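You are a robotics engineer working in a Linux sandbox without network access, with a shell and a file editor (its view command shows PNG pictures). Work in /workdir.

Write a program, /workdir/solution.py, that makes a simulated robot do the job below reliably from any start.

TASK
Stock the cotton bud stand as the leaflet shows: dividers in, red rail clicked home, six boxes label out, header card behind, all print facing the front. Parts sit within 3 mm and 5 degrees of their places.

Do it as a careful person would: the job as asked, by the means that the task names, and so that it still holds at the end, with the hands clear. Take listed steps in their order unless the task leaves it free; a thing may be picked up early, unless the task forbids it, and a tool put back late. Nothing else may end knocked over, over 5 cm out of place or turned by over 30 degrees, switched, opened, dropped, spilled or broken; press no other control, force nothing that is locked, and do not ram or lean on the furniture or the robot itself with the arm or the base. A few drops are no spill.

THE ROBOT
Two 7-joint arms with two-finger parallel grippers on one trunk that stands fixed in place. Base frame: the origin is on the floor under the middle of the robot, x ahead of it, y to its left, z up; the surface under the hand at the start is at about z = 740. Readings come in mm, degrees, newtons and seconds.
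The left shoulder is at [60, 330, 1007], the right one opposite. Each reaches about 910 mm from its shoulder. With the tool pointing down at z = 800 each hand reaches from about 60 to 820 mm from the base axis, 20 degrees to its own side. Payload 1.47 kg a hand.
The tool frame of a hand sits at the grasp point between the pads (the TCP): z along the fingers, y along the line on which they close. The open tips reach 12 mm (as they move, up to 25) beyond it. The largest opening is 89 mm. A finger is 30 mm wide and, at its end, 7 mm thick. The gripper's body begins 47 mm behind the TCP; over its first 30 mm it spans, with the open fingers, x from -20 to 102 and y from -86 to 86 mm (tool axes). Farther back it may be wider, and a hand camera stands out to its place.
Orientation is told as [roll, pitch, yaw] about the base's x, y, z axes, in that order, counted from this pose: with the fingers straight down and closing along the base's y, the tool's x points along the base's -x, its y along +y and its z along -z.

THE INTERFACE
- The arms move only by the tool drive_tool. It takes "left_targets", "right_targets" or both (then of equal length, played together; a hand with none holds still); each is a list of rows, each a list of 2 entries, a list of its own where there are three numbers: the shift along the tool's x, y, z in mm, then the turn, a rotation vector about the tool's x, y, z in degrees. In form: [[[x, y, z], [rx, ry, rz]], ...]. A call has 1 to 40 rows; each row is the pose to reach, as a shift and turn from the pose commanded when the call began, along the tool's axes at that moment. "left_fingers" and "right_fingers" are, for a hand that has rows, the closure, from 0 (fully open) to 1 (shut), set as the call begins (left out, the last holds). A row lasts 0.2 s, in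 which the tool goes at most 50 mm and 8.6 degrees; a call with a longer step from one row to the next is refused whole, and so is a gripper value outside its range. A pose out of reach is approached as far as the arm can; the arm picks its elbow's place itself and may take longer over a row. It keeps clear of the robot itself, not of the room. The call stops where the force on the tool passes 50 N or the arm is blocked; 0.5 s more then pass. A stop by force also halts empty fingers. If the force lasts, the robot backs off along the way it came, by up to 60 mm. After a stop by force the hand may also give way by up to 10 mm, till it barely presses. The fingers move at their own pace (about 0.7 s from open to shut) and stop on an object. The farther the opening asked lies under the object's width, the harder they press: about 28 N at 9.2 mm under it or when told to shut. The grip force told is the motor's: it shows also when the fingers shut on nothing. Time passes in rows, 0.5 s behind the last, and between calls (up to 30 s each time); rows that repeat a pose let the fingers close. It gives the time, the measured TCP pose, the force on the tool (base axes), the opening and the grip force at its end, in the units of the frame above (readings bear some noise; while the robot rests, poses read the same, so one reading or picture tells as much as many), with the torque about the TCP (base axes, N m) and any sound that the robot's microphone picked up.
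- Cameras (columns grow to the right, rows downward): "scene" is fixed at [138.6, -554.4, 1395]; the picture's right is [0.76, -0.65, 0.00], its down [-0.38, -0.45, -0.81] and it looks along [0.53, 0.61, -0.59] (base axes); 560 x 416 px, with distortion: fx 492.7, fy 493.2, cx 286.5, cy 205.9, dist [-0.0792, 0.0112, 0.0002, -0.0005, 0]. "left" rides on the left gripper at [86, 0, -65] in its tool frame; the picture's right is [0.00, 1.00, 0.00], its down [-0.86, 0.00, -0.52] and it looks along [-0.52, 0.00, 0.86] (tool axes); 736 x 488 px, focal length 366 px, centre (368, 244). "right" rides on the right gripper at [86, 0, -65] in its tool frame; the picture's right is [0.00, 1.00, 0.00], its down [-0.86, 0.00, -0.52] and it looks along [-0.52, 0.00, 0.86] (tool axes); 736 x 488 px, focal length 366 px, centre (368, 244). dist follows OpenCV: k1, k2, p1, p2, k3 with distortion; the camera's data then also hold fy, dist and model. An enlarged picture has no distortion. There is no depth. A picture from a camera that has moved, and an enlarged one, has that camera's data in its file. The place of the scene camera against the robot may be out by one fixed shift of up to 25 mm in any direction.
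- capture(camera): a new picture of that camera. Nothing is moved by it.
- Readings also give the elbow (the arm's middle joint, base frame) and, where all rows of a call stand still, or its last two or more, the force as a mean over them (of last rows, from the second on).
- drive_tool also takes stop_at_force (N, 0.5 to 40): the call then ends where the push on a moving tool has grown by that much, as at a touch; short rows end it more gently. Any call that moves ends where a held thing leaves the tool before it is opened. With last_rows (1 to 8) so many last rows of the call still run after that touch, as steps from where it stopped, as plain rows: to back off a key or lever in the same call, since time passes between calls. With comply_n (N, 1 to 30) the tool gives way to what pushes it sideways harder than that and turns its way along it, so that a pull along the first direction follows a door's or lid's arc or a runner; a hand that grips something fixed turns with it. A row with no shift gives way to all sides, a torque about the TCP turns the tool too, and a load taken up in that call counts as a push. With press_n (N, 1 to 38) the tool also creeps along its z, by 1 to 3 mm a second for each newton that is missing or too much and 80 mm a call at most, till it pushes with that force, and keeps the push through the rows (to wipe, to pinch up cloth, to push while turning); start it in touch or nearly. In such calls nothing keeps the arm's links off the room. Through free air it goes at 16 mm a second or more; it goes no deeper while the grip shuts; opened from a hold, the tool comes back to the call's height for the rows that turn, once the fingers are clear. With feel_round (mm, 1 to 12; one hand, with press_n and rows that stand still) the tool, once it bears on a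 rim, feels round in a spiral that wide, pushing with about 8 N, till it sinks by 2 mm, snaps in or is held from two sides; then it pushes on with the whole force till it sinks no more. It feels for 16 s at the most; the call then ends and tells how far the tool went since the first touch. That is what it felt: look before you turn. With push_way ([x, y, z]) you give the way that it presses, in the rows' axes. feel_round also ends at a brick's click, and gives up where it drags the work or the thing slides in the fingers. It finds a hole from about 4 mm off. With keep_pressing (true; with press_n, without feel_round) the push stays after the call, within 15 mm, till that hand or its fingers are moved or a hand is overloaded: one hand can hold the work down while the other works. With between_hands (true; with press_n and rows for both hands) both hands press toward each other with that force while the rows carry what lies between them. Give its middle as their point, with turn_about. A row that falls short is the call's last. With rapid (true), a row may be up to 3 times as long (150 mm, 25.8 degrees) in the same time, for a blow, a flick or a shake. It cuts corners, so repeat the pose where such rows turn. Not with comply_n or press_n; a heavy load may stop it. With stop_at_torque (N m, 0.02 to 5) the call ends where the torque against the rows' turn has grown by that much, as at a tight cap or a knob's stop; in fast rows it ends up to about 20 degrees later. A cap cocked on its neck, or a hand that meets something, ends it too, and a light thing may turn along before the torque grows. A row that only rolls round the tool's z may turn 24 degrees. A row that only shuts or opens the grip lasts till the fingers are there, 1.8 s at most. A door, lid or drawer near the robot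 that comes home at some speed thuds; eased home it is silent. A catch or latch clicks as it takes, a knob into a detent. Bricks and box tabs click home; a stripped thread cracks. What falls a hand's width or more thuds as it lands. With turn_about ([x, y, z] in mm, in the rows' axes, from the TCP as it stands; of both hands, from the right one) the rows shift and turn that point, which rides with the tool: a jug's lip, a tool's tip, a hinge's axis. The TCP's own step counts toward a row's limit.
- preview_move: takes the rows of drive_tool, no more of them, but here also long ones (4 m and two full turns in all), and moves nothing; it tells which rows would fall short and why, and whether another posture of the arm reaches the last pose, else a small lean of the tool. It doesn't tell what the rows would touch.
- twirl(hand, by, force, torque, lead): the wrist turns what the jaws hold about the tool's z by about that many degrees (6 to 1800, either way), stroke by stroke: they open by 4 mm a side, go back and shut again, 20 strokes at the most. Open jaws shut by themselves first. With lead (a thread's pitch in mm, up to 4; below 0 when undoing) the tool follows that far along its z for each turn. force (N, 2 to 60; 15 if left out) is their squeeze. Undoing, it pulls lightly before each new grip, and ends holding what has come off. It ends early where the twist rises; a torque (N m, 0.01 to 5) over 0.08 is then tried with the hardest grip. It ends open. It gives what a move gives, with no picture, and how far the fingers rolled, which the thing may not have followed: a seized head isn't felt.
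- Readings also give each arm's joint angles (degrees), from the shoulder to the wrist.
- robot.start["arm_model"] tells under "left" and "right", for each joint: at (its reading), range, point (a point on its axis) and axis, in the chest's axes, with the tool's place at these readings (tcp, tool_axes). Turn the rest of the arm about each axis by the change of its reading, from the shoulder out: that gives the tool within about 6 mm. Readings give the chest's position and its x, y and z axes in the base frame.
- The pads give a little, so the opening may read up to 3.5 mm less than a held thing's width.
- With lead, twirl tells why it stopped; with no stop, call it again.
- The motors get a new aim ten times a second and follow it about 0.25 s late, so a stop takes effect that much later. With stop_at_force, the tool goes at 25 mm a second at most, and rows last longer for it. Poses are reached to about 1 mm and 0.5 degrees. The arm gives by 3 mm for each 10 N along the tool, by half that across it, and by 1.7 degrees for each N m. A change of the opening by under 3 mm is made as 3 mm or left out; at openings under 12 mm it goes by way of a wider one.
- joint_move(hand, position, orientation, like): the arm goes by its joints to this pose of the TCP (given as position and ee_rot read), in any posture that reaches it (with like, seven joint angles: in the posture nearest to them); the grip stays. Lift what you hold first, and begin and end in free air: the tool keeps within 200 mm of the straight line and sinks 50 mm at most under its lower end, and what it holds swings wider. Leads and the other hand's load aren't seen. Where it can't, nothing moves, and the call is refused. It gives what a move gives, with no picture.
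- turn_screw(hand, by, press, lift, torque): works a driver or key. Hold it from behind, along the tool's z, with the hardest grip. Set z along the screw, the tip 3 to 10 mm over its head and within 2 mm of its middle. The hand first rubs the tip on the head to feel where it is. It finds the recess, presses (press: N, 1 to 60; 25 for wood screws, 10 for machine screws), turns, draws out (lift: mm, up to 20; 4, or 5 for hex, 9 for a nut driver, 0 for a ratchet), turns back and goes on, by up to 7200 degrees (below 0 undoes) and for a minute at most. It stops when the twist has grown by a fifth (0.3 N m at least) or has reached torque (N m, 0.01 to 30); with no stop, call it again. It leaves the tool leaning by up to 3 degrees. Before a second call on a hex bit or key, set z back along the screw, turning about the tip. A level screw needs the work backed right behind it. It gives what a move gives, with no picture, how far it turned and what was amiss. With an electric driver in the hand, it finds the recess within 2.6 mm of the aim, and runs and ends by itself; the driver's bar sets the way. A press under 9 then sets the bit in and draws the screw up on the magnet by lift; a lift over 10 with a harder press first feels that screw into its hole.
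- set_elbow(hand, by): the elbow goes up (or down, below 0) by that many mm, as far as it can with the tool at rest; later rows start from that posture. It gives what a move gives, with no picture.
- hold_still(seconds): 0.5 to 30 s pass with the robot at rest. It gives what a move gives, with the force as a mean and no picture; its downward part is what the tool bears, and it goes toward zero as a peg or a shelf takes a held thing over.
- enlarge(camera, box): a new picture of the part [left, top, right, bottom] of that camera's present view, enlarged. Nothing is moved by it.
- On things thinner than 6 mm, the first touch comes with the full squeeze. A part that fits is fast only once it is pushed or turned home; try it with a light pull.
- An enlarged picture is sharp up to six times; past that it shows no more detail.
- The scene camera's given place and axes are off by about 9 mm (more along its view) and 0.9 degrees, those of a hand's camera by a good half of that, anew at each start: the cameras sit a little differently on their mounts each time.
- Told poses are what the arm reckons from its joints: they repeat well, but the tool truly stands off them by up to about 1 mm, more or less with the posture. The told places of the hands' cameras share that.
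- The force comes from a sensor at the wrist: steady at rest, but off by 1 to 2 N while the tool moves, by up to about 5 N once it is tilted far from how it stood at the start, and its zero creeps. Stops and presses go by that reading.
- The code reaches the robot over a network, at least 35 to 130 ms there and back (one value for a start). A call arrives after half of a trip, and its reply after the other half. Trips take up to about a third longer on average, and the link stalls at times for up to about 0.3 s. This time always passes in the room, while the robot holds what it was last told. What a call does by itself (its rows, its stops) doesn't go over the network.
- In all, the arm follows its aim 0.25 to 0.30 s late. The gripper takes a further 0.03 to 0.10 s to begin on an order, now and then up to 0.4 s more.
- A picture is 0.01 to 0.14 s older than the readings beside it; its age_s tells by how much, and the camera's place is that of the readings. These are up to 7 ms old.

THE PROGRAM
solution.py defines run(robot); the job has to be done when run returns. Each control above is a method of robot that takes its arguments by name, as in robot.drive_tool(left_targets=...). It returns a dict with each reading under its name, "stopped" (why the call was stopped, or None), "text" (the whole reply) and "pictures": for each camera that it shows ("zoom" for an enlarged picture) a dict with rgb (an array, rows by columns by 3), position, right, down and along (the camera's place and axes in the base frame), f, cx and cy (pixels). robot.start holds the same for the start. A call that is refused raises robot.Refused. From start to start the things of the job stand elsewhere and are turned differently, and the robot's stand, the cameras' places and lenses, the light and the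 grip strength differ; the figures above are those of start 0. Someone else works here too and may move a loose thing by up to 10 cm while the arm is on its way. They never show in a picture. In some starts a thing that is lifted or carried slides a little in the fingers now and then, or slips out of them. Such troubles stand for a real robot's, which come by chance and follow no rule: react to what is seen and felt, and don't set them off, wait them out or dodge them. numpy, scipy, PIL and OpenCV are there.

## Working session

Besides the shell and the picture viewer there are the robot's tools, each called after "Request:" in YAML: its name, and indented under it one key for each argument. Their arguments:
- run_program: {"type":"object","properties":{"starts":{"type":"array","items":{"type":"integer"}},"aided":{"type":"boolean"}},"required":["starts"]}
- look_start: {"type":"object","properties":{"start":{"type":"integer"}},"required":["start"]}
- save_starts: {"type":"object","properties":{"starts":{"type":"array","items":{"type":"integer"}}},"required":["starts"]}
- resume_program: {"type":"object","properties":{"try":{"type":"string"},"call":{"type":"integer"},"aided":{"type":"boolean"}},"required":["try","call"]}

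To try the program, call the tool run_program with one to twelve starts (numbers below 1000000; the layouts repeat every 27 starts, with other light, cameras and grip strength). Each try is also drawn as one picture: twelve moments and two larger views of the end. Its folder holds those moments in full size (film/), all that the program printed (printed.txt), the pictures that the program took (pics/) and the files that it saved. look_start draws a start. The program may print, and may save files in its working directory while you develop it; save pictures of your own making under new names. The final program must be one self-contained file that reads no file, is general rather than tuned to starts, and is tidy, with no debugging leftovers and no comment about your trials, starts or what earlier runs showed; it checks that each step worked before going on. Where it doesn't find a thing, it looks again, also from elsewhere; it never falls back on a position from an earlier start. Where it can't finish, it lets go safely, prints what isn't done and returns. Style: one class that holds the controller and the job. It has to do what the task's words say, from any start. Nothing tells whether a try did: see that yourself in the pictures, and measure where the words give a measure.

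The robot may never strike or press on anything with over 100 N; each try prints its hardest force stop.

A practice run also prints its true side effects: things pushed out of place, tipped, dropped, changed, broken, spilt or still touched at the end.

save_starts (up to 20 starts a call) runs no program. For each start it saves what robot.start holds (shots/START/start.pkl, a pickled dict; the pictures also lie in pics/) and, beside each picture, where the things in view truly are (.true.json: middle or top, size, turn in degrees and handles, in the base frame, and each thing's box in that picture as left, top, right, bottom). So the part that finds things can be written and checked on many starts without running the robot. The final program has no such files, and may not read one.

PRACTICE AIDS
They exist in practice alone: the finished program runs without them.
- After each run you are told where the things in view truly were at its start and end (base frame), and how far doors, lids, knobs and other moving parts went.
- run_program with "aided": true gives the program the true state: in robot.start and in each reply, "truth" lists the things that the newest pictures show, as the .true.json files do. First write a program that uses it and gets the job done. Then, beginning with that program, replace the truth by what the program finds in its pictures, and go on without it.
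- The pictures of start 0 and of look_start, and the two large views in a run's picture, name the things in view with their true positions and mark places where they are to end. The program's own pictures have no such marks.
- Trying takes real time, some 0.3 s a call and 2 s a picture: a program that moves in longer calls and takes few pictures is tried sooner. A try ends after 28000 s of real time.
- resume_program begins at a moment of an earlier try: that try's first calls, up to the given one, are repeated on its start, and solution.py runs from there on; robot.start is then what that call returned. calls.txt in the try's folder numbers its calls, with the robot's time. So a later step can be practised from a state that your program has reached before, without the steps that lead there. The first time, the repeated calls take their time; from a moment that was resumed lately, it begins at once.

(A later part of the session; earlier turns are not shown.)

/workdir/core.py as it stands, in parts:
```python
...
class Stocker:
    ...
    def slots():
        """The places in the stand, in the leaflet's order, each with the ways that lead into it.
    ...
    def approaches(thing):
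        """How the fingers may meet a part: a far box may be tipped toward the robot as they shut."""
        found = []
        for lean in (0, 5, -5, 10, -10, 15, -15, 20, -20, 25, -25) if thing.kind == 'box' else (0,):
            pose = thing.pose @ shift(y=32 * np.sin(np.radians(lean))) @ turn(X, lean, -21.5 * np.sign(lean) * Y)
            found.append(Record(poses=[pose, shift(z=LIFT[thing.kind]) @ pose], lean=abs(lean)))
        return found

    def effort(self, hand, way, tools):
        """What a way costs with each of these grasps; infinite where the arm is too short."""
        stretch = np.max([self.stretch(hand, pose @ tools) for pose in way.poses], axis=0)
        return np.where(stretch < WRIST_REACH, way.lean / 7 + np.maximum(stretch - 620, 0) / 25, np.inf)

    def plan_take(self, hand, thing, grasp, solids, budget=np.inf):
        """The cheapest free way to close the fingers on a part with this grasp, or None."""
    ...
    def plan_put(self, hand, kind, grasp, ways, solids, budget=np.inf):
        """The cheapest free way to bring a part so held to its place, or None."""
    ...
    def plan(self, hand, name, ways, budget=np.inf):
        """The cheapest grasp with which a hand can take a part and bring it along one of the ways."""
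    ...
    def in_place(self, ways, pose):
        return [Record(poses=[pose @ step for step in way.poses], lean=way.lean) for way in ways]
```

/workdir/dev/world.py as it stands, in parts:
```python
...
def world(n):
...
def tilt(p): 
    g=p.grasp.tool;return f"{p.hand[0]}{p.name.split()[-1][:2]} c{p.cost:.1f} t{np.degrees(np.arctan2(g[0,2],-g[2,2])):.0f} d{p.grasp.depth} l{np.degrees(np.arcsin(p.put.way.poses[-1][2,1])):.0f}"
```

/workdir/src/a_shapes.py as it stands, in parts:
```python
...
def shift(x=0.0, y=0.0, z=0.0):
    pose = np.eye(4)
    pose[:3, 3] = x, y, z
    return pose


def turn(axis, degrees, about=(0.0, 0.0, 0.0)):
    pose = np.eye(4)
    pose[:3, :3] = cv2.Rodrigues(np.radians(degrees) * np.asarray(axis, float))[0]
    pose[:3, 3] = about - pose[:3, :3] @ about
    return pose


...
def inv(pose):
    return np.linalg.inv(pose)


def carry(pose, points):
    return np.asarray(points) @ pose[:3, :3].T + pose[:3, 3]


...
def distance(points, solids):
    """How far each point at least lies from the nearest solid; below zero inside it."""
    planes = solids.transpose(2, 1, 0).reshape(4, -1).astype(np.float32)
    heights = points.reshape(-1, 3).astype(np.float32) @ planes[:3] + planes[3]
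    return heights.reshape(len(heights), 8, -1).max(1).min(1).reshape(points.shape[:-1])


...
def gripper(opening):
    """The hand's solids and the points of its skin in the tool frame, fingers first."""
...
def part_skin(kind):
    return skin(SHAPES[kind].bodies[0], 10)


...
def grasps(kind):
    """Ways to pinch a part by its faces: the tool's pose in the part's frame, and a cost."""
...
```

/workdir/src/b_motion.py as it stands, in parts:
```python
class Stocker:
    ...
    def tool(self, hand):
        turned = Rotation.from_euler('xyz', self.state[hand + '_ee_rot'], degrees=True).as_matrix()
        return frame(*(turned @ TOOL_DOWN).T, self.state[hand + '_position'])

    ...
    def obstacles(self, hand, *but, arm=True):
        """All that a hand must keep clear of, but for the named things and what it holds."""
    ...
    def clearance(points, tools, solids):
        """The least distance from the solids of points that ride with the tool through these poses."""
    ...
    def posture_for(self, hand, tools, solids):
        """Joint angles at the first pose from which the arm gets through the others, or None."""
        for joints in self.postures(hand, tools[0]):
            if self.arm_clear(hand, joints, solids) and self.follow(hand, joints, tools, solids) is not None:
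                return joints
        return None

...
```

```bash
cd /workdir && cat src/e_planning.py && cat t.py dev/world.py dev/rec.py dev/off.py build.py
```

```text
    # ---- Planning a grasp for both ends of a trip ----

    @staticmethod
    def slots():
        """The places in the stand, in the leaflet's order, each with the ways that lead into it.

        A way lists the part's poses in the stand's frame, from above the place to where it is let go.
        """
        slots = []
        for x in (-LANE / 2, LANE / 2):
            place = shift(x, -1.6, DIVIDER_SEAT) @ turn(Z, 90)
            steps = (-3.5, HIGH_FLOOR + 12), (-3.5, LOW_FLOOR - 3), (0, LOW_FLOOR - 3), (0, DIVIDER_SEAT)
            poses = [shift(0, y, z - DIVIDER_SEAT) @ place for y, z in steps]
            slots.append(Record(kind='divider', place=place, ways=[Record(poses=poses, lean=0)]))
        place = shift(0, GROOVE_Y, RAIL_SEAT)
        steps = (-6, LOW_FLOOR + 21), (-6, LOW_FLOOR + 2.5), (0, LOW_FLOOR + 2.5), (0, RAIL_SEAT)
        poses = [shift(0, y, z - RAIL_SEAT) @ place for y, z in steps]
        slots.append(Record(kind='rail', place=place, ways=[Record(poses=poses, lean=0)]))
        for front, back, floor, wall, over in ((1.15, 48.6, HIGH_FLOOR, RIB, DIVIDER_SEAT + 113),
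                                               (GROOVE_Y + 3, -20.05, LOW_FLOOR, RAIL_SEAT + 32 - LOW_FLOOR, 103)):
            for x in (0, -LANE - 0.1, LANE + 0.1):
                ways = []
                for lean in (0, 3, 6, 8, 10, 13, 16, 20, 24):
                    slope = np.tan(np.radians(lean))
                    drop = max(0, wall - 2.8 / (slope + 1e-9))
                    foot = max((front + back - 43 + (wall - drop) * slope) / 2 - 0.3 * (lean > 0), front)
                    pose = shift(x, foot, floor + drop) @ turn(X, lean) @ shift(y=21.5)
                    ways.append(Record(poses=[shift(z=over - floor - drop) @ pose, pose], lean=lean + drop / 2))
                slots.append(Record(kind='box', place=shift(x, (front + back) / 2, floor), ways=ways))
        ways = []
        for lean in (0, 2, 4, 6, 7.5):
            depth = min(HIGH_FLOOR - CARD_SEAT, 0.45 / np.tan(np.radians(lean) + 1e-9))
            tipped = shift(0, CARD_Y, HIGH_FLOOR) @ turn(X, lean)
            ways.append(Record(poses=[shift(z=10) @ tipped, tipped @ shift(z=-depth)], lean=3 * lean))
        slots.append(Record(kind='card', place=shift(0, CARD_Y, CARD_SEAT), ways=ways))
        return slots

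    @staticmethod
    def approaches(thing):
        """How the fingers may meet a part: a far box may be tipped toward the robot as they shut."""
        found = []
        for lean in (0, 5, -5, 10, -10, 15, -15, 20, -20, 25, -25) if thing.kind == 'box' else (0,):
            pose = thing.pose @ shift(y=32 * np.sin(np.radians(lean))) @ turn(X, lean, -21.5 * np.sign(lean) * Y)
            found.append(Record(poses=[pose, shift(z=LIFT[thing.kind]) @ pose], lean=abs(lean)))
        return found

    def effort(self, hand, way, tools):
        """What a way costs with each of these grasps; infinite where the arm is too short."""
        stretch = np.max([self.stretch(hand, pose @ tools) for pose in way.poses], axis=0)
        return np.where(stretch < WRIST_REACH, way.lean / 7 + np.maximum(stretch - 620, 0) / 25, np.inf)

    def plan_take(self, hand, thing, grasp, solids, budget=np.inf):
        """The cheapest free way to close the fingers on a part with this grasp, or None."""
        own = SHAPES[thing.kind].solids @ inv(thing.pose)
        spares = (20, 14, 10) if thing.kind != 'box' else (22, 32, 45, 14, 10)
        for way in self.approaches(thing):
            cost = float(self.effort(hand, way, grasp.tool))
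            tool, lifted = (pose @ grasp.tool for pose in way.poses)
            if cost >= budget or self.clearance(gripper(int(SHAPES[thing.kind].thickness) + 10).skin, [tool], solids) < 3:
                continue
            for spare, room in product(spares, (3,)):
                opening = int(SHAPES[thing.kind].thickness) + spare
                points = gripper(opening).skin
                before = tool @ shift(z=-grasp.depth - 22)
                entry = between(before, tool, 10, 5)[::-1]
                if (self.clearance(points, entry[:1], own) >= 4 and self.clearance(points, entry[:1], solids) >= room
                        and self.clearance(points, entry + [before, lifted], solids) >= room):
                    return Record(tools=[before, tool, lifted], opening=opening, cost=cost + (spare < 20) * 0.4)
        return None

    def plan_put(self, hand, kind, grasp, ways, solids, budget=np.inf):
        """The cheapest free way to bring a part so held to its place, or None."""
        width = int(SHAPES[kind].thickness)
        for way in ways:
            cost = float(self.effort(hand, way, grasp.tool))
            tools = [pose @ grasp.tool for pose in way.poses]
            if cost >= budget or self.clearance(gripper(width).skin, tools[::-1], solids) < 3.5:
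                continue
            away = tools[-1] @ shift(z=-grasp.depth - 14)
            wanted = 14 + int(150 * abs(way.poses[-1][2, 1])) * (kind == 'box')
            for spare in (wanted, 22, 14, 10, 7) if kind == 'box' else (14, 10):
                opening = min(width + min(spare, wanted), 88)
                if self.clearance(gripper(opening).skin, between(away, tools[-1], 12, 5), solids) >= 2.5:
                    return Record(way=way, tools=tools + [away], opening=opening, cost=cost + (spare < 10) * 0.3)
        return None

    def plan(self, hand, name, ways, budget=np.inf):
        """The cheapest grasp with which a hand can take a part and bring it along one of the ways."""
        thing, best = self.things[name], None
        options, solids = grasps(thing.kind), self.obstacles(hand, name, arm=False)
        tools = np.array([grasp.tool for grasp in options])
        taking, putting = (np.min([self.effort(hand, way, tools) for way in each], axis=0)
                           for each in (self.approaches(thing), ways))
        least = np.array([grasp.cost for grasp in options]) + taking + putting
        failures = 0
        for i in np.argsort(least):
            if least[i] >= budget or failures > 40:
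                break
            grasp = options[i]
            put = self.plan_put(hand, thing.kind, grasp, ways, solids, budget - grasp.cost - taking[i])
            take = put and self.plan_take(hand, thing, grasp, solids, budget - grasp.cost - put.cost)
            if take:
                take.posture = self.posture_for(hand, take.tools, solids)
                if take.posture is None or self.posture_for(hand, put.tools, solids) is None:
                    failures += 1
                    continue
                best = Record(hand=hand, name=name, grasp=grasp, take=take, put=put,
                              cost=grasp.cost + take.cost + put.cost)
                budget = best.cost - 0.1
        return best

    def in_place(self, ways, pose):
        return [Record(poses=[pose @ step for step in way.poses], lean=way.lean) for way in ways]
from dev.world import *
for n in map(int,sys.argv[1:]):
    s=world(n);out=[];t=time.time();S=s.things['stand'].pose
    for slot in s.slots():
        ways=s.in_place(slot.ways,S);best=None
        for name,th in s.things.items():
            if th.kind!=slot.kind or th.placed: continue
            for hand in HANDS:
                if slot.kind=='divider' and (name=='divider 1')!=(slot.place[0,3]<0): continue
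                if slot.kind=='box' and slot.place[0,3]*SIDE[hand]>1: continue
                best=s.plan(hand,name,ways,best.cost if best else 12) or best
        if best: th=s.things[best.name];out.append(tilt(best))
        else: 
            th=next(t for t in s.things.values() if t.kind==slot.kind and not t.placed);out.append('NONE '+slot.kind)
        th.placed=True;th.pose=S@slot.place
    print(n,S[:2,3],' | '.join(out),round(time.time()-t),flush=True)
from dev.off import *
from lay import truth
def world(n):
    s=Stocker(Record(start=pickle.load(open(f'shots/{n}/start.pkl','rb')),Refused=ValueError))
    T=truth(n);P=lambda t:shift(*t['centre'][:2],TABLE)@turn(Z,t['yaw'])
    if n==14: T.append(dict(name='lane divider',centre=[703,557],yaw=26))
    def add(name,kind,pose): s.things[name]=s.thing(name,kind,pose)
    k=0
    for t in T:
        if t['name']=='cotton bud stand': add('stand','stand',P(t));add('leaflet','leaflet',shift(t['centre'][0]+225,t['centre'][1]+40,TABLE)@turn(Z,-90))
        if t['name']=='new bud box': k+=1;add(f'box {k}','box',P(t))
        if t['name']=='price rail': add('rail','rail',P(t)@shift(z=5));add('rail rest','rail rest',P(t))
        if t['name']=='header card': add('card','card',P(t)@shift(z=6));add('card rest','card rest',P(t)@shift(y=-20.5))
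        if t['name']=='lane divider':
            if t['centre'][1]>0: add('divider 1','divider',P(t)@shift(z=6))
            else: add('divider 2','divider',P(t)@shift(z=6));add('divider rest','divider rest',P(t))
    l=s.things['card rest'].pose[1,3]+140;r=s.things['divider rest'].pose[1,3]-70
    s.fences=[block((280,1200),(l,1200),(TABLE,TABLE+140)),block((280,1200),(-1200,r),(TABLE,TABLE+110))]
    return s
def tilt(p): 
    g=p.grasp.tool;return f"{p.hand[0]}{p.name.split()[-1][:2]} c{p.cost:.1f} t{np.degrees(np.arctan2(g[0,2],-g[2,2])):.0f} d{p.grasp.depth} l{np.degrees(np.arcsin(p.put.way.poses[-1][2,1])):.0f}"
import pickle, time, traceback
np.set_printoptions(precision=2, suppress=True, linewidth=200)
class Rec:
    """records every call and reply for offline replay"""
    def __init__(s, robot):
        s.robot = robot; s.Refused = robot.Refused; s.start = robot.start; s.n = 0; s.truth = robot.start.get('truth')
        s.f = open('calls.pkl', 'wb'); pickle.dump(robot.start, s.f); s.log = open('log.txt', 'w')
    def __getattr__(s, name):
        def call(**kw):
            s.n += 1
            try:
                r = getattr(s.robot, name)(**kw)
            except s.Refused as e:
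                pickle.dump((name, kw, str(e)), s.f); s.f.flush(); s.say('REFUSED', name, e); raise
            pickle.dump((name, kw, r), s.f); s.f.flush()
            if r.get('truth'): s.truth = r['truth']
            h = kw.get('hand') or kw.get('camera') or ('left' if 'left_targets' in kw else 'right' if 'right_targets' in kw else None)
            if name in ('capture', 'enlarge') or not h: s.say(' ', name, h or '')
            else:
                extra = [l for l in r['text'].split('\n') if 'sound' in l.lower() or 'click' in l.lower() or 'thud' in l.lower() or 'short' in l.lower()]
                s.say(' ', name, h, 't', r['time_s'], r[h + '_position'], r[h + '_ee_rot'], 'q', [round(a) for a in r[h + '_joint angles']], 'F', r[h + '_wrist_force'], 'w', r[h + '_grip_width'], r[h + '_grip_force'], (r['stopped'] or '')[:70], extra or '')
            return r
        return call
    def say(s, *a):
        print(s.n, *a, file=s.log, flush=True)
import sys,time,pickle;sys.path.insert(0,'.')
from core import *
np.set_printoptions(precision=2,suppress=True,linewidth=200)
def calls(d):
    f=open(d+'/calls.pkl','rb');out=[]
    while True:
        try: out.append(pickle.load(f))
        except EOFError: return out
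def alltruth(C):
    T={}
    for c in [C[0]]+[c[2] for c in C[1:]]:
        for t in (c.get('truth') if isinstance(c,dict) else None) or []: T[t['name'],tuple(t['centre'])]=t
    return list(T.values())
def load(d):
    C=calls(d);s=Stocker(Record(start=C[0],Refused=ValueError));V,s.white,_=pickle.load(open(d+'/views.pkl','rb'))
    V=[Record(**dict(v,image=(v['image']/s.white[v['hand']]).astype('f4'))) for v in V]
    return s,V,alltruth(C)
def desc(t):
    p=t.pose;e=Rotation.from_matrix(p[:3,:3]).as_euler('xyz',degrees=True)
    return f'{t.name} {p[:3,3].round(1)} {e.round(1)} s={t.score:.2f} n={t.count}'
def draw(s,view,things,scale=1):
    im=np.clip(view.image*s.white[view.hand],0,255).astype('u1')[:,:,::-1].copy();im=cv2.resize(im,None,fx=scale,fy=scale,interpolation=cv2.INTER_CUBIC)
    sol=np.vstack([SHAPES[t.kind].solids@inv(t.pose) for t in things]+[view.hands])
    for t in things:
        seen=s.sight(t,view,sol);k=s.framed(view,seen.pixels)
        if not k.any(): continue
        seen=Record(**{a:b[k] for a,b in vars(seen).items()});o,w=s.match(view,seen,2)
        for p,g in zip(seen.pixels,(np.abs(o)<1)&(w>.02)): cv2.circle(im,tuple(((p+.5)*scale-.5).round().astype(int).tolist()),1 if scale>1 else 0,(0,255,0) if g else (0,0,255),-1)
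    return im
import sys,glob
src=''.join(open(f).read() for f in sorted(glob.glob('src/[a-z]_*.py')))
open('core.py','w').write(src)
open('solution.py','w').write(src+''.join('\n\n'+open(f).read() for f in sys.argv[1:]))
```

View /workdir/start0/pics/000_scene.png

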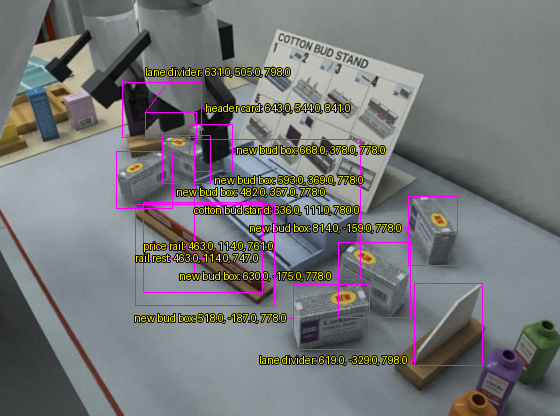

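```bash
cd /workdir && cat lay.py tab.py dev/collect.py; python tab.py 0 6; ls runs
```

```text
import json,pickle,numpy as np,cv2
def truth(s):
    T={}
    for c in ['scene','left','right']:
        for t in json.load(open(f'shots/{s}/pics/000_{c}.true.json'))['things']:
            T[(t['name'],tuple(t['centre']))]=t
    return list(T.values())
if __name__=='__main__':
    ims=[]
    for s in range(30):
        d=pickle.load(open(f'shots/{s}/start.pkl','rb'))
        im=np.full((200,400,3),255,np.uint8)
        f=lambda x,y:(int(200-y*0.28),int(200-(x-280)*0.28))
        for t in truth(s):
            c=np.array(t['centre'][:2]);a=np.radians(t['yaw']);u=np.array([np.cos(a),np.sin(a)]);v=np.array([-u[1],u[0]])
            P=[f(*(c+i*u*t['size'][0]/2+j*v*t['size'][1]/2)) for i,j in[(1,1),(1,-1),(-1,-1),(-1,1)]]
            cv2.polylines(im,[np.array(P)],True,(0,0,0) if 'box' not in t['name'] else (255,0,0))
            if 'box' in t['name'] or 'header' in t['name'] or 'rail'==t['name'][-4:] or 'bud stand' in t['name'] or 'lane' in t['name']: cv2.line(im,f(*c),f(*(c-v*40)),(0,0,255))
        for h in ['left','right']: cv2.circle(im,f(*d[h+'_position'][:2]),4,(0,150,0))
        cv2.putText(im,str(s),(3,15),0,.5,(0,0,0)); cv2.rectangle(im,(0,0),(399,199),(128,128,128))
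        ims.append(im)
    cv2.imwrite('lay.png',np.vstack([np.hstack(ims[i:i+5]) for i in range(0,30,5)]))
    import collections
    R=collections.defaultdict(list)
    for s in range(40):
        for t in truth(s):
            R[t['name']].append(t['centre']+[t['yaw']]+t['size'])
    for k,v in R.items():
        v=np.array(v);print(k,len(v),v.min(0),v.max(0))
    for s in range(40):
        d=pickle.load(open(f'shots/{s}/start.pkl','rb'))
        print(s,d['left_position'],d['left_joint angles'],d['right_position'],d['right_joint angles'],d['pictures']['scene']['position'],d['pictures']['scene']['f'])
import json,pickle,sys,glob
for s in range(int(sys.argv[1]),int(sys.argv[2])):
    d=pickle.load(open(f'shots/{s}/start.pkl','rb'))
    T={}
    for c in ['scene','left','right']:
        for t in json.load(open(f'shots/{s}/pics/000_{c}.true.json'))['things']:
            T[(t['name'],tuple(t['centre']))]=t
    print('==',s,'L',d['left_position'],d['left_ee_rot'],'R',d['right_position'],d['right_ee_rot'],'cam',d['pictures']['scene']['position'],d['pictures']['scene']['rgb'].shape,d['pictures']['left']['rgb'].shape,d['pictures']['left']['f'], d['chest position'])
    for k,t in sorted(T.items()):
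        print('   ',t['name'],t['centre'],t['size'],t['yaw'],t['tilt'],t['foot_top_z'])
def run(robot):
    r = Rec(robot); s = Stocker(r); views = []
    try:
        for hand in HANDS:
            k = SIDE[hand]
            views.append(s.look(hand, (640, 450 * k, TABLE), (560, 400 * k, TABLE + 500), 0))
            views.append(s.look(hand, (650, 190 * k, TABLE), (500, 250 * k, TABLE + 500), 0))
        t = [t for t in r.truth if t['name'] == 'cotton bud stand'][0]
        c = np.array(t['centre'], float)
        s.fences = [block((280, 1200), (-1200, 1200), (TABLE, TABLE + 140)), block((800, 1200), (-1200, 1200), (TABLE, TABLE + 280)),
                    block((400, 1200), (350, 1200), (TABLE, TABLE + 210))]
        for hand in HANDS:
            k = SIDE[hand]
            for spin, eye in ((-110, (-110, 60, 260)), (-35, (-40, -20, 290)), (35, (-160, 120, 230)), (110, (-80, 20, 270))):
                views.append(s.look(hand, c, c + np.array(eye) * (1, k, 1), spin))
            views.append(s.look(hand, c, c + (-260, 300 * k, 290), 0))
    except Exception: traceback.print_exc()
    pickle.dump(([dict(vars(v), image=(v.image * s.white[v.hand]).round().astype('u1')) for v in views], s.white, s.mount), open('views.pkl', 'wb'))
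== 0 L [417.2, 199.2, 1031.8] [0.0, 0.0, 0.0] R [384.2, -77.4, 1099.1] [0.0, 0.0, 0.0] cam [ 138.6 -554.4 1395. ] (416, 560, 3) (488, 736, 3) 366.3 [0.0, -0.2, 1006.9]
    cotton bud stand [636.0, 111.0, 780.0] [349.0, 161.0, 80.0] -93.0 0 [740.0, 820.0]
    header card [643.0, 544.0, 841.0] [200.0, 4.0, 190.0] -17.0 1 [746.0, 936.0]
    lane divider [619.0, -329.0, 798.0] [127.0, 4.0, 105.0] -3.0 0 [746.0, 851.0]
    lane divider [631.0, 505.0, 798.0] [127.0, 4.0, 105.0] -17.0 0 [746.0, 851.0]
    new bud box [482.0, 357.0, 778.0] [107.0, 43.0, 76.0] -167.0 0 [740.0, 816.0]
    new bud box [518.0, -187.0, 778.0] [107.0, 43.0, 76.0] -27.0 0 [740.0, 816.0]
    new bud box [593.0, 369.0, 778.0] [107.0, 43.0, 76.0] 103.0 0 [740.0, 816.0]
    new bud box [630.0, -175.0, 778.0] [107.0, 43.0, 76.0] 98.0 0 [740.0, 816.0]
    new bud box [668.0, 378.0, 778.0] [107.0, 43.0, 76.0] -84.0 0 [740.0, 816.0]
    new bud box [814.0, -159.0, 778.0] [107.0, 43.0, 76.0] -120.0 0 [740.0, 816.0]
    price rail [463.0, 114.0, 761.0] [338.0, 6.0, 32.0] -82.0 0 [745.0, 777.0]
    rail rest [463.0, 114.0, 747.0] [360.0, 40.0, 14.0] -82.0 0 [740.0, 754.0]
== 1 L [339.0, 617.5, 1109.4] [0.0, 0.0, 0.0] R [445.8, -124.2, 1049.2] [0.0, 0.0, 0.0] cam [ 128.2  520.9 1719.1] (416, 560, 3) (488, 736, 3) 366.3 [0.0, 0.1, 1007.0]
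    cotton bud stand [671.0, 46.0, 780.0] [349.0, 161.0, 80.0] -84.0 0 [740.0, 820.0]
    header card [700.0, 500.0, 841.0] [200.0, 4.0, 190.0] 21.0 1 [746.0, 936.0]
    lane divider [589.0, -339.0, 798.0] [127.0, 4.0, 105.0] -13.0 0 [746.0, 851.0]
    lane divider [714.0, 462.0, 798.0] [127.0, 4.0, 105.0] 21.0 0 [746.0, 851.0]
    large wash carton [400.0, 728.0, 807.0] [44.0, 44.0, 135.0] -96.0 0 [740.0, 875.0]
    new bud box [435.0, 305.0, 778.0] [107.0, 43.0, 76.0] -82.0 0 [740.0, 816.0]
    new bud box [441.0, -208.0, 778.0] [107.0, 43.0, 76.0] 80.0 0 [740.0, 816.0]
    new bud box [515.0, 301.0, 778.0] [107.0, 43.0, 76.0] 92.0 0 [740.0, 816.0]
    new bud box [627.0, -224.0, 778.0] [107.0, 43.0, 76.0] -86.0 0 [740.0, 816.0]
    new bud box [640.0, 325.0, 778.0] [107.0, 43.0, 76.0] -79.0 0 [740.0, 816.0]
    new bud box [735.0, -262.0, 778.0] [107.0, 43.0, 76.0] -59.0 0 [740.0, 816.0]
    price card [290.0, 730.0, 776.0] [70.0, 3.0, 62.0] 180.0 0 [745.0, 807.0]
    price card rest [290.0, 730.0, 751.0] [90.0, 40.0, 22.0] -180.0 0 [740.0, 762.0]
    price rail [465.0, 49.0, 761.0] [338.0, 6.0, 32.0] -75.0 0 [745.0, 777.0]
    rail rest [465.0, 49.0, 747.0] [360.0, 40.0, 14.0] -75.0 0 [740.0, 754.0]
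    small cream carton [500.0, 730.0, 785.0] [66.0, 40.0, 90.0] -177.0 0 [740.0, 830.0]
== 2 L [326.1, 629.5, 1087.7] [0.0, 0.0, 0.0] R [381.2, -90.2, 1076.5] [0.0, 0.0, 0.0] cam [ 341.5  730.2 1684.3] (416, 560, 3) (488, 736, 3) 366.3 [-0.1, 0.2, 1007.1]
    cotton bud stand [692.0, 91.0, 780.0] [349.0, 161.0, 80.0] -96.0 0 [740.0, 820.0]
    header card [602.0, 532.0, 841.0] [200.0, 4.0, 190.0] -14.0 1 [746.0, 936.0]
    lane divider [593.0, 492.0, 798.0] [127.0, 4.0, 105.0] -14.0 0 [746.0, 851.0]
    lane divider [631.0, -330.0, 798.0] [127.0, 4.0, 105.0] -21.0 0 [746.0, 851.0]
    large wash carton [400.0, 778.0, 807.0] [44.0, 44.0, 135.0] -96.0 0 [740.0, 875.0]
    new bud box [428.0, 302.0, 778.0] [107.0, 43.0, 76.0] -77.0 0 [740.0, 816.0]
    new bud box [454.0, -168.0, 778.0] [107.0, 43.0, 76.0] 84.0 0 [740.0, 816.0]
    new bud box [564.0, -189.0, 778.0] [107.0, 43.0, 76.0] -127.0 0 [740.0, 816.0]
    new bud box [609.0, 367.0, 778.0] [107.0, 43.0, 76.0] 101.0 0 [740.0, 816.0]
    new bud box [685.0, -173.0, 778.0] [107.0, 43.0, 76.0] -139.0 0 [740.0, 816.0]
    new bud box [753.0, 352.0, 778.0] [107.0, 43.0, 76.0] -95.0 0 [740.0, 816.0]
    price card [290.0, 780.0, 776.0] [70.0, 3.0, 62.0] -180.0 0 [745.0, 807.0]
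    price card rest [290.0, 780.0, 751.0] [90.0, 40.0, 22.0] -180.0 0 [740.0, 762.0]
    price rail [527.0, 101.0, 761.0] [338.0, 6.0, 32.0] -84.0 0 [745.0, 777.0]
    rail rest [527.0, 101.0, 747.0] [360.0, 40.0, 14.0] -84.0 0 [740.0, 754.0]
    small cream carton [500.0, 780.0, 785.0] [66.0, 40.0, 90.0] -177.0 0 [740.0, 830.0]
== 3 L [451.2, 103.3, 1024.4] [0.0, 0.0, 0.1] R [478.4, -304.1, 1006.8] [0.0, 0.0, 0.0] cam [ 382.1 -607.  1602.1] (416, 560, 3) (488, 736, 3) 366.3 [0.1, -0.1, 1006.9]
    almond tester [520.0, -585.0, 792.0] [44.0, 44.0, 105.0] -10.0 0 [740.0, 845.0]
    cotton bud stand [633.0, -50.0, 780.0] [349.0, 161.0, 80.0] -89.0 0 [740.0, 820.0]
    divider rest [742.0, -439.0, 755.0] [150.0, 50.0, 30.0] -30.0 0 [740.0, 770.0]
    header card [674.0, 405.0, 841.0] [200.0, 4.0, 190.0] 16.0 1 [746.0, 936.0]
    lane divider [685.0, 366.0, 798.0] [127.0, 4.0, 105.0] 16.0 0 [746.0, 851.0]
    lane divider [742.0, -439.0, 798.0] [127.0, 4.0, 105.0] -30.0 0 [746.0, 851.0]
    new bud box [476.0, 215.0, 778.0] [107.0, 43.0, 76.0] -83.0 0 [740.0, 816.0]
    new bud box [503.0, -302.0, 778.0] [107.0, 43.0, 76.0] 64.0 0 [740.0, 816.0]
    new bud box [563.0, 227.0, 778.0] [107.0, 43.0, 76.0] 72.0 0 [740.0, 816.0]
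    new bud box [606.0, -354.0, 778.0] [107.0, 43.0, 76.0] -86.0 0 [740.0, 816.0]
    new bud box [695.0, -299.0, 778.0] [107.0, 43.0, 76.0] -109.0 0 [740.0, 816.0]
    new bud box [800.0, 216.0, 778.0] [107.0, 43.0, 76.0] 31.0 0 [740.0, 816.0]
    olive leaf tester [690.0, -585.0, 792.0] [44.0, 44.0, 105.0] -110.0 0 [740.0, 845.0]
    price rail [459.0, -37.0, 761.0] [338.0, 6.0, 32.0] -81.0 0 [745.0, 777.0]
    rail rest [459.0, -37.0, 747.0] [360.0, 40.0, 14.0] -81.0 0 [740.0, 754.0]
    wild fig tester [605.0, -575.0, 792.0] [44.0, 44.0, 105.0] -78.0 0 [740.0, 845.0]
== 4 L [406.0, 222.1, 1078.9] [0.0, -0.1, 0.1] R [374.7, -115.3, 1079.3] [0.0, 0.0, 0.0] cam [ 353.2 -650.2 1440.3] (416, 560, 3) (488, 736, 3) 366.3 [-0.0, -0.1, 1006.9]
    cotton bud stand [679.0, 33.0, 780.0] [349.0, 161.0, 80.0] -93.0 0 [740.0, 820.0]
    header card [727.0, 491.0, 841.0] [200.0, 4.0, 190.0] 26.0 1 [746.0, 936.0]
    lane divider [595.0, -375.0, 798.0] [127.0, 4.0, 105.0] 17.0 0 [746.0, 851.0]
    lane divider [745.0, 455.0, 798.0] [127.0, 4.0, 105.0] 26.0 0 [746.0, 851.0]
    new bud box [470.0, -210.0, 778.0] [107.0, 43.0, 76.0] 62.0 0 [740.0, 816.0]
    new bud box [518.0, 348.0, 778.0] [107.0, 43.0, 76.0] -131.0 0 [740.0, 816.0]
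    new bud box [586.0, -235.0, 778.0] [107.0, 43.0, 76.0] -81.0 0 [740.0, 816.0]
    new bud box [613.0, 289.0, 778.0] [107.0, 43.0, 76.0] 90.0 0 [740.0, 816.0]
    new bud box [739.0, -227.0, 778.0] [107.0, 43.0, 76.0] -72.0 0 [740.0, 816.0]
    new bud box [771.0, 316.0, 778.0] [107.0, 43.0, 76.0] -94.0 0 [740.0, 816.0]
    price rail [517.0, 72.0, 761.0] [338.0, 6.0, 32.0] -80.0 0 [745.0, 777.0]
    rail rest [517.0, 72.0, 747.0] [360.0, 40.0, 14.0] -80.0 0 [740.0, 754.0]
== 5 L [444.5, 295.7, 1001.4] [0.0, 0.0, 0.1] R [458.9, -57.3, 1001.9] [0.1, -0.1, 0.0] cam [  49.3 1052.6 2215.3] (416, 560, 3) (488, 736, 3) 366.3 [-0.0, -0.1, 1007.0]
    almond tester [520.0, -385.0, 792.0] [44.0, 44.0, 105.0] -10.0 0 [740.0, 845.0]
    card rest [650.0, 568.0, 755.0] [220.0, 75.0, 30.0] -4.0 0 [740.0, 770.0]
    cotton bud stand [655.0, 134.0, 780.0] [349.0, 161.0, 80.0] -95.0 0 [740.0, 820.0]
    divider rest [725.0, -267.0, 755.0] [150.0, 50.0, 30.0] -20.0 0 [740.0, 770.0]
    header card [652.0, 589.0, 841.0] [200.0, 4.0, 190.0] -4.0 1 [746.0, 936.0]
    lane divider [649.0, 548.0, 798.0] [127.0, 4.0, 105.0] -4.0 0 [746.0, 851.0]
    lane divider [725.0, -267.0, 798.0] [127.0, 4.0, 105.0] -20.0 0 [746.0, 851.0]
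    new bud box [477.0, -121.0, 778.0] [107.0, 43.0, 76.0] 59.0 0 [740.0, 816.0]
    new bud box [526.0, 424.0, 778.0] [107.0, 43.0, 76.0] -106.0 0 [740.0, 816.0]
    new bud box [615.0, -123.0, 778.0] [107.0, 43.0, 76.0] -106.0 0 [740.0, 816.0]
    new bud box [618.0, 440.0, 778.0] [107.0, 43.0, 76.0] 65.0 0 [740.0, 816.0]
    new bud box [709.0, -141.0, 778.0] [107.0, 43.0, 76.0] -68.0 0 [740.0, 816.0]
    new bud box [802.0, 391.0, 778.0] [107.0, 43.0, 76.0] -85.0 0 [740.0, 816.0]
    price rail [516.0, 140.0, 761.0] [338.0, 6.0, 32.0] -89.0 0 [745.0, 777.0]
    rail rest [516.0, 140.0, 747.0] [360.0, 40.0, 14.0] -89.0 0 [740.0, 754.0]
    wild fig tester [605.0, -375.0, 792.0] [44.0, 44.0, 105.0] -78.0 0 [740.0, 845.0]
002_start1
004_start0
005_start0
006_start0
007_start0
008_start0
009_start0
010_start1
010_start2
010_start3
010_start4
010_start5
010_start6
010_start7
010_start8
011_start1
011_start14
011_start8
```

```bash
cd /workdir && export OMP_NUM_THREADS=1 OPENBLAS_NUM_THREADS=1 && cat > t2.py <<'E'
from dev.world import *
import collections
for n in map(int,sys.argv[1:]):
    s=world(n);S=s.things['stand'].pose;slot=s.slots()[0];ways=s.in_place(slot.ways,S);hand='left';th=s.things['divider 1']
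    print(n,slot.place[:3,3],th.pose[:3,3],np.degrees(np.arctan2(th.pose[1,0],th.pose[0,0])))
    solids=s.obstacles(hand,'divider 1',arm=False)
    C=collections.defaultdict(collections.Counter)
    for g in grasps('divider'):
        t=round(np.degrees(np.arctan2(g.tool[0,2],-g.tool[2,2])));up=g.tool[2,0]>0
        key=(t,bool(up))
        if not np.isfinite(s.effort(hand,s.approaches(th)[0],g.tool)): C[key]['reach take']+=1;continue
        if not np.isfinite(s.effort(hand,ways[0],g.tool)): C[key]['reach put']+=1;continue
        take=s.plan_take(hand,th,g,solids)
        if not take: C[key]['take']+=1;continue
        put=s.plan_put(hand,'divider',g,ways,solids)
        if not put: C[key]['put']+=1;continue
        if s.posture_for(hand,take.tools,solids) is None: C[key]['ik take']+=1;continue
        if s.posture_for(hand,put.tools,solids) is None: C[key]['ik put']+=1;continue
        C[key]['OK']+=1
    for k in sorted(C):
        if k[0]>=0 and k[1]: print(k,dict(C[k]))
E
python t2.py 0 1
```

```text
0 [-57.5  -1.6   6. ] [631. 505. 746.] -17.000000000000004
(8, True) {'take': 125}
(15, True) {'take': 125}
(22, True) {'take': 125}
(30, True) {'take': 125}
(40, True) {'take': 125}
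(50, True) {'take': 125}
(60, True) {'take': 125}
(65, True) {'take': 125}
(70, True) {'take': 125}
(75, True) {'take': 119, 'put': 1}
(80, True) {'take': 112, 'put': 3}
(90, True) {'take': 100}
1 [-57.5  -1.6   6. ] [714. 462. 746.] 21.0
(8, True) {'take': 125}
(15, True) {'take': 125}
(22, True) {'take': 125}
(30, True) {'take': 125}
(40, True) {'take': 125}
(50, True) {'take': 125}
(60, True) {'take': 125}
(65, True) {'take': 125}
(70, True) {'take': 125}
(75, True) {'take': 120}
(80, True) {'take': 115}
(90, True) {'take': 100}
```

```bash
cd /workdir && export OMP_NUM_THREADS=1 OPENBLAS_NUM_THREADS=1 && cat > t2.py <<'E'
from dev.world import *
s=world(int(sys.argv[1]));S=s.things['stand'].pose;slot=s.slots()[0];ways=s.in_place(slot.ways,S);hand='left';th=s.things['divider 1']
print(inv(th.pose)@s.things['card'].pose[:,3], inv(th.pose)@s.things['card rest'].pose[:,3])
for g in grasps('divider'):
    t=round(np.degrees(np.arctan2(g.tool[0,2],-g.tool[2,2])));up=g.tool[2,0]>0
    tip=carry(g.tool,(0,0,24.6))
    if t in(60,70,80) and up and tip[0]<-35 and 36<tip[2]<60:
        o={}
        for n in s.things:
            if n=='divider 1': continue
            c=s.clearance(gripper(14).skin,[th.pose@g.tool],s.solids([n])[0])
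            if c<8: o[n]=round(float(c),1)
        p={}
        for n in s.things:
            if n=='divider 1': continue
            c=s.clearance(gripper(4).skin,[ways[0].poses[-1]@g.tool],s.solids([n])[0])
            if c<8: p[n]=round(float(c),1)
        print(t,g.depth,tip.round(1),round(g.cost,1),o,p)
E
python t2.py 1
```

```text
[ 0.55 40.49  0.    1.  ] [ 0.55 19.99 -6.    1.  ]
60 10 [-37.2   0.   57.8] 5.7 {'card': -1.7, 'box 3': 4.6} {}
60 12 [-35.5   0.   56.8] 5.3 {'card': -1.7, 'box 3': 3.6} {}
60 10 [-42.    0.   54.5] 5.8 {'card': -1.7, 'box 3': 1.2} {}
60 12 [-40.3   0.   53.5] 5.5 {'card': -1.7, 'box 3': 0.2} {}
60 15 [-37.7   0.   52. ] 5.1 {'card': -1.7, 'box 3': -1.3} {}
60 10 [-46.4   0.   50.9] 6.0 {'card': -1.7, 'box 3': -2.3} {}
60 12 [-44.7   0.   49.9] 5.6 {'card': -1.7, 'box 3': -3.3} {}
60 15 [-42.1   0.   48.4] 5.3 {'card': -1.7, 'box 3': -4.3} {}
60 20 [-37.7   0.   45.9] 4.9 {'card': -1.7, 'box 3': -4.8} {}
60 10 [-51.2   0.   47.6] 6.6 {'card': -1.5, 'box 3': -5.7} {}
60 12 [-49.5   0.   46.6] 6.0 {'card': -1.5, 'box 3': -5.6} {}
60 15 [-46.9   0.   45.1] 5.6 {'card': -1.7, 'card rest': 7.9, 'box 3': -5.2} {}
60 20 [-42.5   0.   42.6] 5.1 {'card': -1.7, 'card rest': 5.4, 'box 3': -5.5} {}
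60 26 [-37.4   0.   39.6] 4.7 {'card': -1.7, 'card rest': 2.4, 'box 3': -5.7} {}
60 10 [-54.7   0.   43.5] 7.3 {'card': -1.5, 'card rest': 6.3, 'box 3': -3.5} {}
60 12 [-53.    0.   42.5] 6.4 {'card': -1.5, 'card rest': 5.3, 'box 3': -5.2} {}
60 15 [-50.4   0.   41. ] 5.8 {'card': -1.5, 'card rest': 3.8, 'box 3': -5.8} {}
60 20 [-46.1   0.   38.5] 5.2 {'card': -1.7, 'card rest': 1.3, 'box 3': -5.9} {}
60 10 [-54.8   0.   37.4] 6.7 {'card': -1.5, 'card rest': 0.2, 'box 3': -6.2} {}
60 12 [-53.    0.   36.4] 6.1 {'card': -1.5, 'card rest': -0.8, 'box 3': -7.2} {}
70 10 [-40.7   0.   56.6] 6.7 {'card': -1.7, 'box 2': 4.8, 'box 3': -5.5} {}
70 12 [-38.8   0.   55.9] 6.2 {'card': -1.7, 'box 2': 5.4, 'box 3': -5.2} {}
70 15 [-36.    0.   54.9] 5.6 {'card': -1.7, 'box 3': -5.8} {}
70 10 [-45.8   0.   52.8] 7.1 {'card': -1.5, 'box 2': 1.0, 'box 3': -5.3} {}
70 12 [-43.9   0.   52.1] 6.5 {'card': -1.5, 'box 2': 1.0, 'box 3': -6.1} {}
70 15 [-41.1   0.   51.1] 5.8 {'card': -1.7, 'box 2': 3.2, 'box 3': -5.8} {}
70 20 [-36.4   0.   49.4] 5.4 {'card': -1.7, 'box 2': 3.1, 'box 3': -5.8} {}
70 10 [-50.4   0.   48.9] 7.3 {'card': -1.0, 'box 2': -1.1, 'box 3': -6.0} {}
70 12 [-48.5   0.   48.2] 6.6 {'card': -1.5, 'box 2': -0.5, 'box 3': -6.2} {}
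70 15 [-45.7   0.   47.2] 6.1 {'card': -1.5, 'box 2': 0.4, 'box 3': -7.2} {}
70 20 [-41.    0.   45.5] 5.6 {'card': -1.7, 'card rest': 7.2, 'box 2': -0.9, 'box 3': -9.0} {}
70 26 [-35.3   0.   43.4] 5.2 {'card': -1.7, 'card rest': 5.2, 'box 2': -2.9, 'box 3': -8.0} {}
70 10 [-54.1   0.   44.6] 8.0 {'card': 2.7, 'card rest': 6.4, 'box 2': -4.4, 'box 3': -9.8} {'rail': 7.3}
70 12 [-52.2   0.   43.9] 7.0 {'card': 0.8, 'card rest': 5.7, 'box 2': -2.6, 'box 3': -10.5} {'rail': 6.6}
70 15 [-49.4   0.   42.9] 6.3 {'card': -1.5, 'card rest': 4.7, 'box 2': -3.5, 'box 3': -10.4} {'rail': 5.6}
70 20 [-44.7   0.   41.2] 5.7 {'card': -1.5, 'card rest': 2.9, 'box 2': -5.2, 'box 3': -9.6} {'rail': 4.2}
70 26 [-39.    0.   39.1] 5.3 {'card': -1.7, 'card rest': 0.9, 'box 2': -7.2, 'box 3': -8.8} {'rail': 4.5}
70 10 [-54.    0.   38.9] 6.9 {'card': 2.6, 'card rest': 0.7, 'box 1': 7.3, 'box 2': -7.4, 'box 3': -11.2} {'rail': 1.6}
70 12 [-52.1   0.   38.2] 6.5 {'card': 0.7, 'card rest': 0.0, 'box 1': 6.6, 'box 2': -8.1, 'box 3': -10.9} {'rail': 0.9}
70 15 [-49.3   0.   37.2] 6.0 {'card': -1.5, 'card rest': -1.0, 'box 1': 7.7, 'box 2': -9.1, 'box 3': -10.4} {'rail': -0.1}
80 10 [-39.6   0.   58.8] 7.0 {'card': -1.5, 'box 1': -8.6, 'box 2': -15.6, 'box 3': -6.9} {'rail': 7.1}
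80 12 [-37.6   0.   58.4] 6.6 {'card': -1.7, 'box 1': -8.7, 'box 2': -15.8, 'box 3': -7.2} {}
80 10 [-45.4   0.   54.4] 7.5 {'card': -0.9, 'box 1': -13.0, 'box 2': -20.9, 'box 3': -10.1} {'rail': 1.3}
80 12 [-43.4   0.   54.1] 7.0 {'card': -1.5, 'box 1': -11.7, 'box 2': -19.3, 'box 3': -9.8} {'rail': 3.3}
80 15 [-40.5   0.   53.6] 6.5 {'card': -1.5, 'box 1': -10.9, 'box 2': -16.5, 'box 3': -9.3} {'rail': 6.2}
80 20 [-35.6   0.   52.7] 5.9 {'card': -1.7, 'box 1': -11.7, 'box 2': -15.1, 'box 3': -8.6} {}
80 10 [-50.7   0.   50. ] 8.3 {'card': 3.2, 'box 1': -17.4, 'box 2': -16.8, 'box 3': -11.0} {'rail': -2.8, 'rail rest': 7.9}
80 12 [-48.8   0.   49.7] 7.6 {'card': 2.5, 'box 1': -16.9, 'box 2': -18.7, 'box 3': -10.7} {'rail': -2.0}
80 15 [-45.8   0.   49.1] 6.8 {'card': -0.5, 'box 1': -15.3, 'box 2': -21.5, 'box 3': -10.2} {'rail': 0.9}
80 20 [-40.9   0.   48.3] 6.1 {'card': -1.5, 'box 1': -16.2, 'box 2': -16.9, 'box 3': -9.4} {'rail': 5.8, 'rail rest': 7.6}
80 10 [-53.6   0.   45.1] 8.0 {'card': 4.3, 'card rest': 6.3, 'box 1': -21.4, 'box 2': -18.8, 'box 3': -11.5} {'rail': -2.5, 'rail rest': 4.5}
80 12 [-51.7   0.   44.8] 7.4 {'card': 3.2, 'card rest': 6.0, 'box 1': -19.7, 'box 2': -17.0, 'box 3': -11.2} {'rail': -2.9, 'rail rest': 4.1}
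80 15 [-48.7   0.   44.3] 6.8 {'card': 2.4, 'card rest': 5.4, 'box 1': -16.8, 'box 2': -18.7, 'box 3': -10.7} {'rail': -1.9, 'rail rest': 3.6}
80 20 [-43.8   0.   43.4] 6.2 {'card': -1.5, 'card rest': 4.6, 'box 1': -19.9, 'box 2': -19.6, 'box 3': -9.8} {'rail': 2.3, 'rail rest': 2.8}
80 26 [-37.9   0.   42.4] 5.8 {'card': -1.7, 'card rest': 3.5, 'box 1': -20.3, 'box 2': -15.9, 'box 3': -9.0} {'rail': 1.3, 'rail rest': 1.7}
80 10 [-53.6   0.   39.8] 7.3 {'card': 4.2, 'card rest': 0.9, 'box 1': -21.4, 'box 2': -18.8, 'box 3': -11.5} {'rail': -2.6, 'rail rest': -0.9}
80 12 [-51.6   0.   39.4] 6.9 {'card': 3.2, 'card rest': 0.6, 'box 1': -19.6, 'box 2': -18.5, 'box 3': -11.2} {'rail': -2.8, 'rail rest': -1.2}
80 15 [-48.6   0.   38.9] 6.5 {'card': 2.4, 'card rest': 0.1, 'box 1': -16.8, 'box 2': -21.3, 'box 3': -10.7} {'rail': -2.2, 'rail rest': -1.8}
80 20 [-43.7   0.   38. ] 6.1 {'card': -1.5, 'card rest': -0.8, 'box 1': -20.5, 'box 2': -19.5, 'box 3': -9.8} {'rail': -3.0, 'rail rest': -2.6}
80 26 [-37.8   0.   37. ] 5.7 {'card': -1.7, 'card rest': -1.9, 'box 1': -20.3, 'box 2': -15.9, 'box 3': -9.0} {'rail': -2.4, 'rail rest': -2.7}
```

```bash
cd /workdir && export OMP_NUM_THREADS=1 OPENBLAS_NUM_THREADS=1
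cat > t2.py <<'E'
from dev.world import *
for n in range(27):
    try: s=world(n)
    except Exception as e: print(n,'world',repr(e));continue
    if not all(k in s.things for k in('divider 1','card','rail rest')): print(n,'missing');continue
    S=s.things['stand'].pose;sl=s.slots();o=[]
    card=s.things['card'];rest=s.things['card rest'].pose;keep=card.pose
    for lean in (10,13):
        card.pose=rest@shift(0,20.5,27)@turn(X,-lean)@shift(z=-3)
        d=s.things['divider 1'];k=d.pose;d.pose=k@turn(X,2,(0,0,12))
        p=s.plan('left','divider 1',s.in_place(sl[0].ways,S),12);o.append(tilt(p) if p else 'NONE');d.pose=k
    card.pose=keep
    for name in list(s.things):
        if name.startswith(('box','divider ')) : 
            if name!='divider rest': del s.things[name]
    for psi in (0,2,4,6,8,10,12,14):
        S2=S@turn(Z,psi,(174,0,0));s.things['stand'].pose=S2
        p=s.plan('left','card',s.in_place(sl[-1].ways[:1],S2),12)
        if p: break
    gap_=distance(carry(S2,part_skin('stand')),s.solids(['rail rest'])[0]).min()
    print(n,S[:2,3],round(np.degrees(np.arctan2(S[1,0],S[0,0]))),o,'psi',psi,tilt(p) if p else 'NONE','gap',round(gap_),flush=True)
E
python t2.py
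```

```text
0 [636. 111.] -93 ['l1 c0.6 t0 d20 l0', 'l1 c0.4 t0 d26 l0'] psi 0 lca c1.8 t22 d26 l0 gap 39
1 [671.  46.] -84 ['l1 c0.8 t0 d15 l0', 'l1 c0.4 t0 d26 l0'] psi 0 lca c2.6 t40 d26 l0 gap 71
2 [692.  91.] -96 ['l1 c0.6 t0 d20 l0', 'l1 c0.4 t0 d26 l0'] psi 4 lca c4.3 t60 d15 l0 gap 27
3 [633. -50.] -89 ['l1 c0.6 t0 d20 l0', 'l1 c0.4 t0 d26 l0'] psi 0 lca c2.7 t40 d26 l0 gap 46
4 [679.  33.] -93 ['l1 c1.2 t8 d15 l0', 'l1 c0.8 t8 d26 l0'] psi 0 lca c4.7 t60 d20 l0 gap 20
5 [655. 134.] -95 ['l1 c0.6 t0 d26 l0', 'l1 c0.4 t0 d26 l0'] psi 0 lca c2.7 t30 d26 l0 gap 21
6 [656. 108.] -97 ['l1 c0.6 t0 d26 l0', 'l1 c0.4 t0 d26 l0'] psi 0 lca c3.5 t40 d26 l0 gap 24
7 [655. 117.] -88 ['l1 c0.6 t0 d20 l0', 'l1 c0.4 t0 d26 l0'] psi 0 lca c2.1 t30 d26 l0 gap 56
8 [716.  98.] -89 ['l1 c1.0 t0 d12 l0', 'l1 c0.5 t0 d26 l0'] psi 2 lca c4.9 t40 d26 l0 gap 29
9 [686.  44.] -88 ['l1 c1.0 t0 d12 l0', 'l1 c0.5 t0 d26 l0'] psi 0 lca c3.7 t50 d26 l0 gap 85
10 [669.  41.] -100 ['l1 c0.9 t0 d15 l0', 'l1 c0.4 t0 d26 l0'] psi 2 lca c5.0 t40 d26 l0 gap 80
11 [700.  94.] -89 ['l1 c0.7 t0 d20 l0', 'l1 c0.5 t0 d26 l0'] psi 0 lca c4.8 t40 d26 l0 gap 46
12 [643. 145.] -96 ['l1 c0.8 t0 d20 l0', 'l1 c0.4 t0 d26 l0'] psi 0 lca c2.1 t15 d26 l0 gap 76
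13 [681.  16.] -90 ['l1 c0.6 t0 d20 l0', 'l1 c0.4 t0 d26 l0'] psi 0 lca c4.3 t60 d15 l0 gap 55
14 [704. 151.] -92 ['l1 c0.8 t0 d15 l0', 'l1 c0.5 t0 d26 l0'] psi 2 lca c5.1 t40 d26 l0 gap 64
15 [739.  -6.] -94 ['l1 c1.4 t15 d20 l0', 'l1 c1.2 t15 d26 l0'] psi 8 lca c5.0 t40 d26 l0 gap 59
16 [643. 100.] -90 ['l1 c0.8 t0 d20 l0', 'l1 c0.4 t0 d26 l0'] psi 0 lca c2.0 t22 d26 l0 gap 48
17 [660.  -8.] -89 ['l1 c0.8 t0 d20 l0', 'l1 c0.4 t0 d26 l0'] psi 0 lca c3.1 t50 d26 l0 gap 30
18 [672.  44.] -89 ['l1 c0.8 t0 d20 l0', 'l1 c0.4 t0 d26 l0'] psi 0 lca c3.2 t40 d26 l0 gap 24
19 [753.  85.] -88 ['l1 c1.2 t8 d15 l0', 'l1 c0.9 t8 d26 l0'] psi 6 lca c4.9 t40 d26 l0 gap 34
20 [697.  -3.] -84 ['l1 c1.2 t8 d15 l0', 'l1 c0.7 t0 d26 l0'] psi 0 lca c3.8 t50 d26 l0 gap 122
21 [706. -38.] -88 ['l1 c1.2 t8 d20 l0', 'l1 c0.9 t8 d26 l0'] psi 0 lca c5.4 t50 d26 l0 gap 17
22 [689.  96.] -87 ['l1 c0.8 t0 d15 l0', 'l1 c0.5 t0 d26 l0'] psi 0 lca c3.5 t50 d26 l0 gap 53
23 [693. 108.] -92 ['l1 c1.4 t8 d20 l0', 'l1 c1.1 t8 d26 l0'] psi 0 lca c5.1 t40 d26 l0 gap 52
24 [639. -57.] -87 ['l1 c0.8 t0 d15 l0', 'l1 c0.4 t0 d26 l0'] psi 0 lca c2.8 t40 d26 l0 gap 32
25 [624. 111.] -93 ['l1 c0.6 t0 d26 l0', 'l1 c0.4 t0 d26 l0'] psi 0 lca c1.4 t8 d26 l0 gap 43
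26 [658.  43.] -84 ['l1 c0.6 t0 d26 l0', 'l1 c0.4 t0 d26 l0'] psi 0 lca c2.3 t30 d26 l0 gap 35
```

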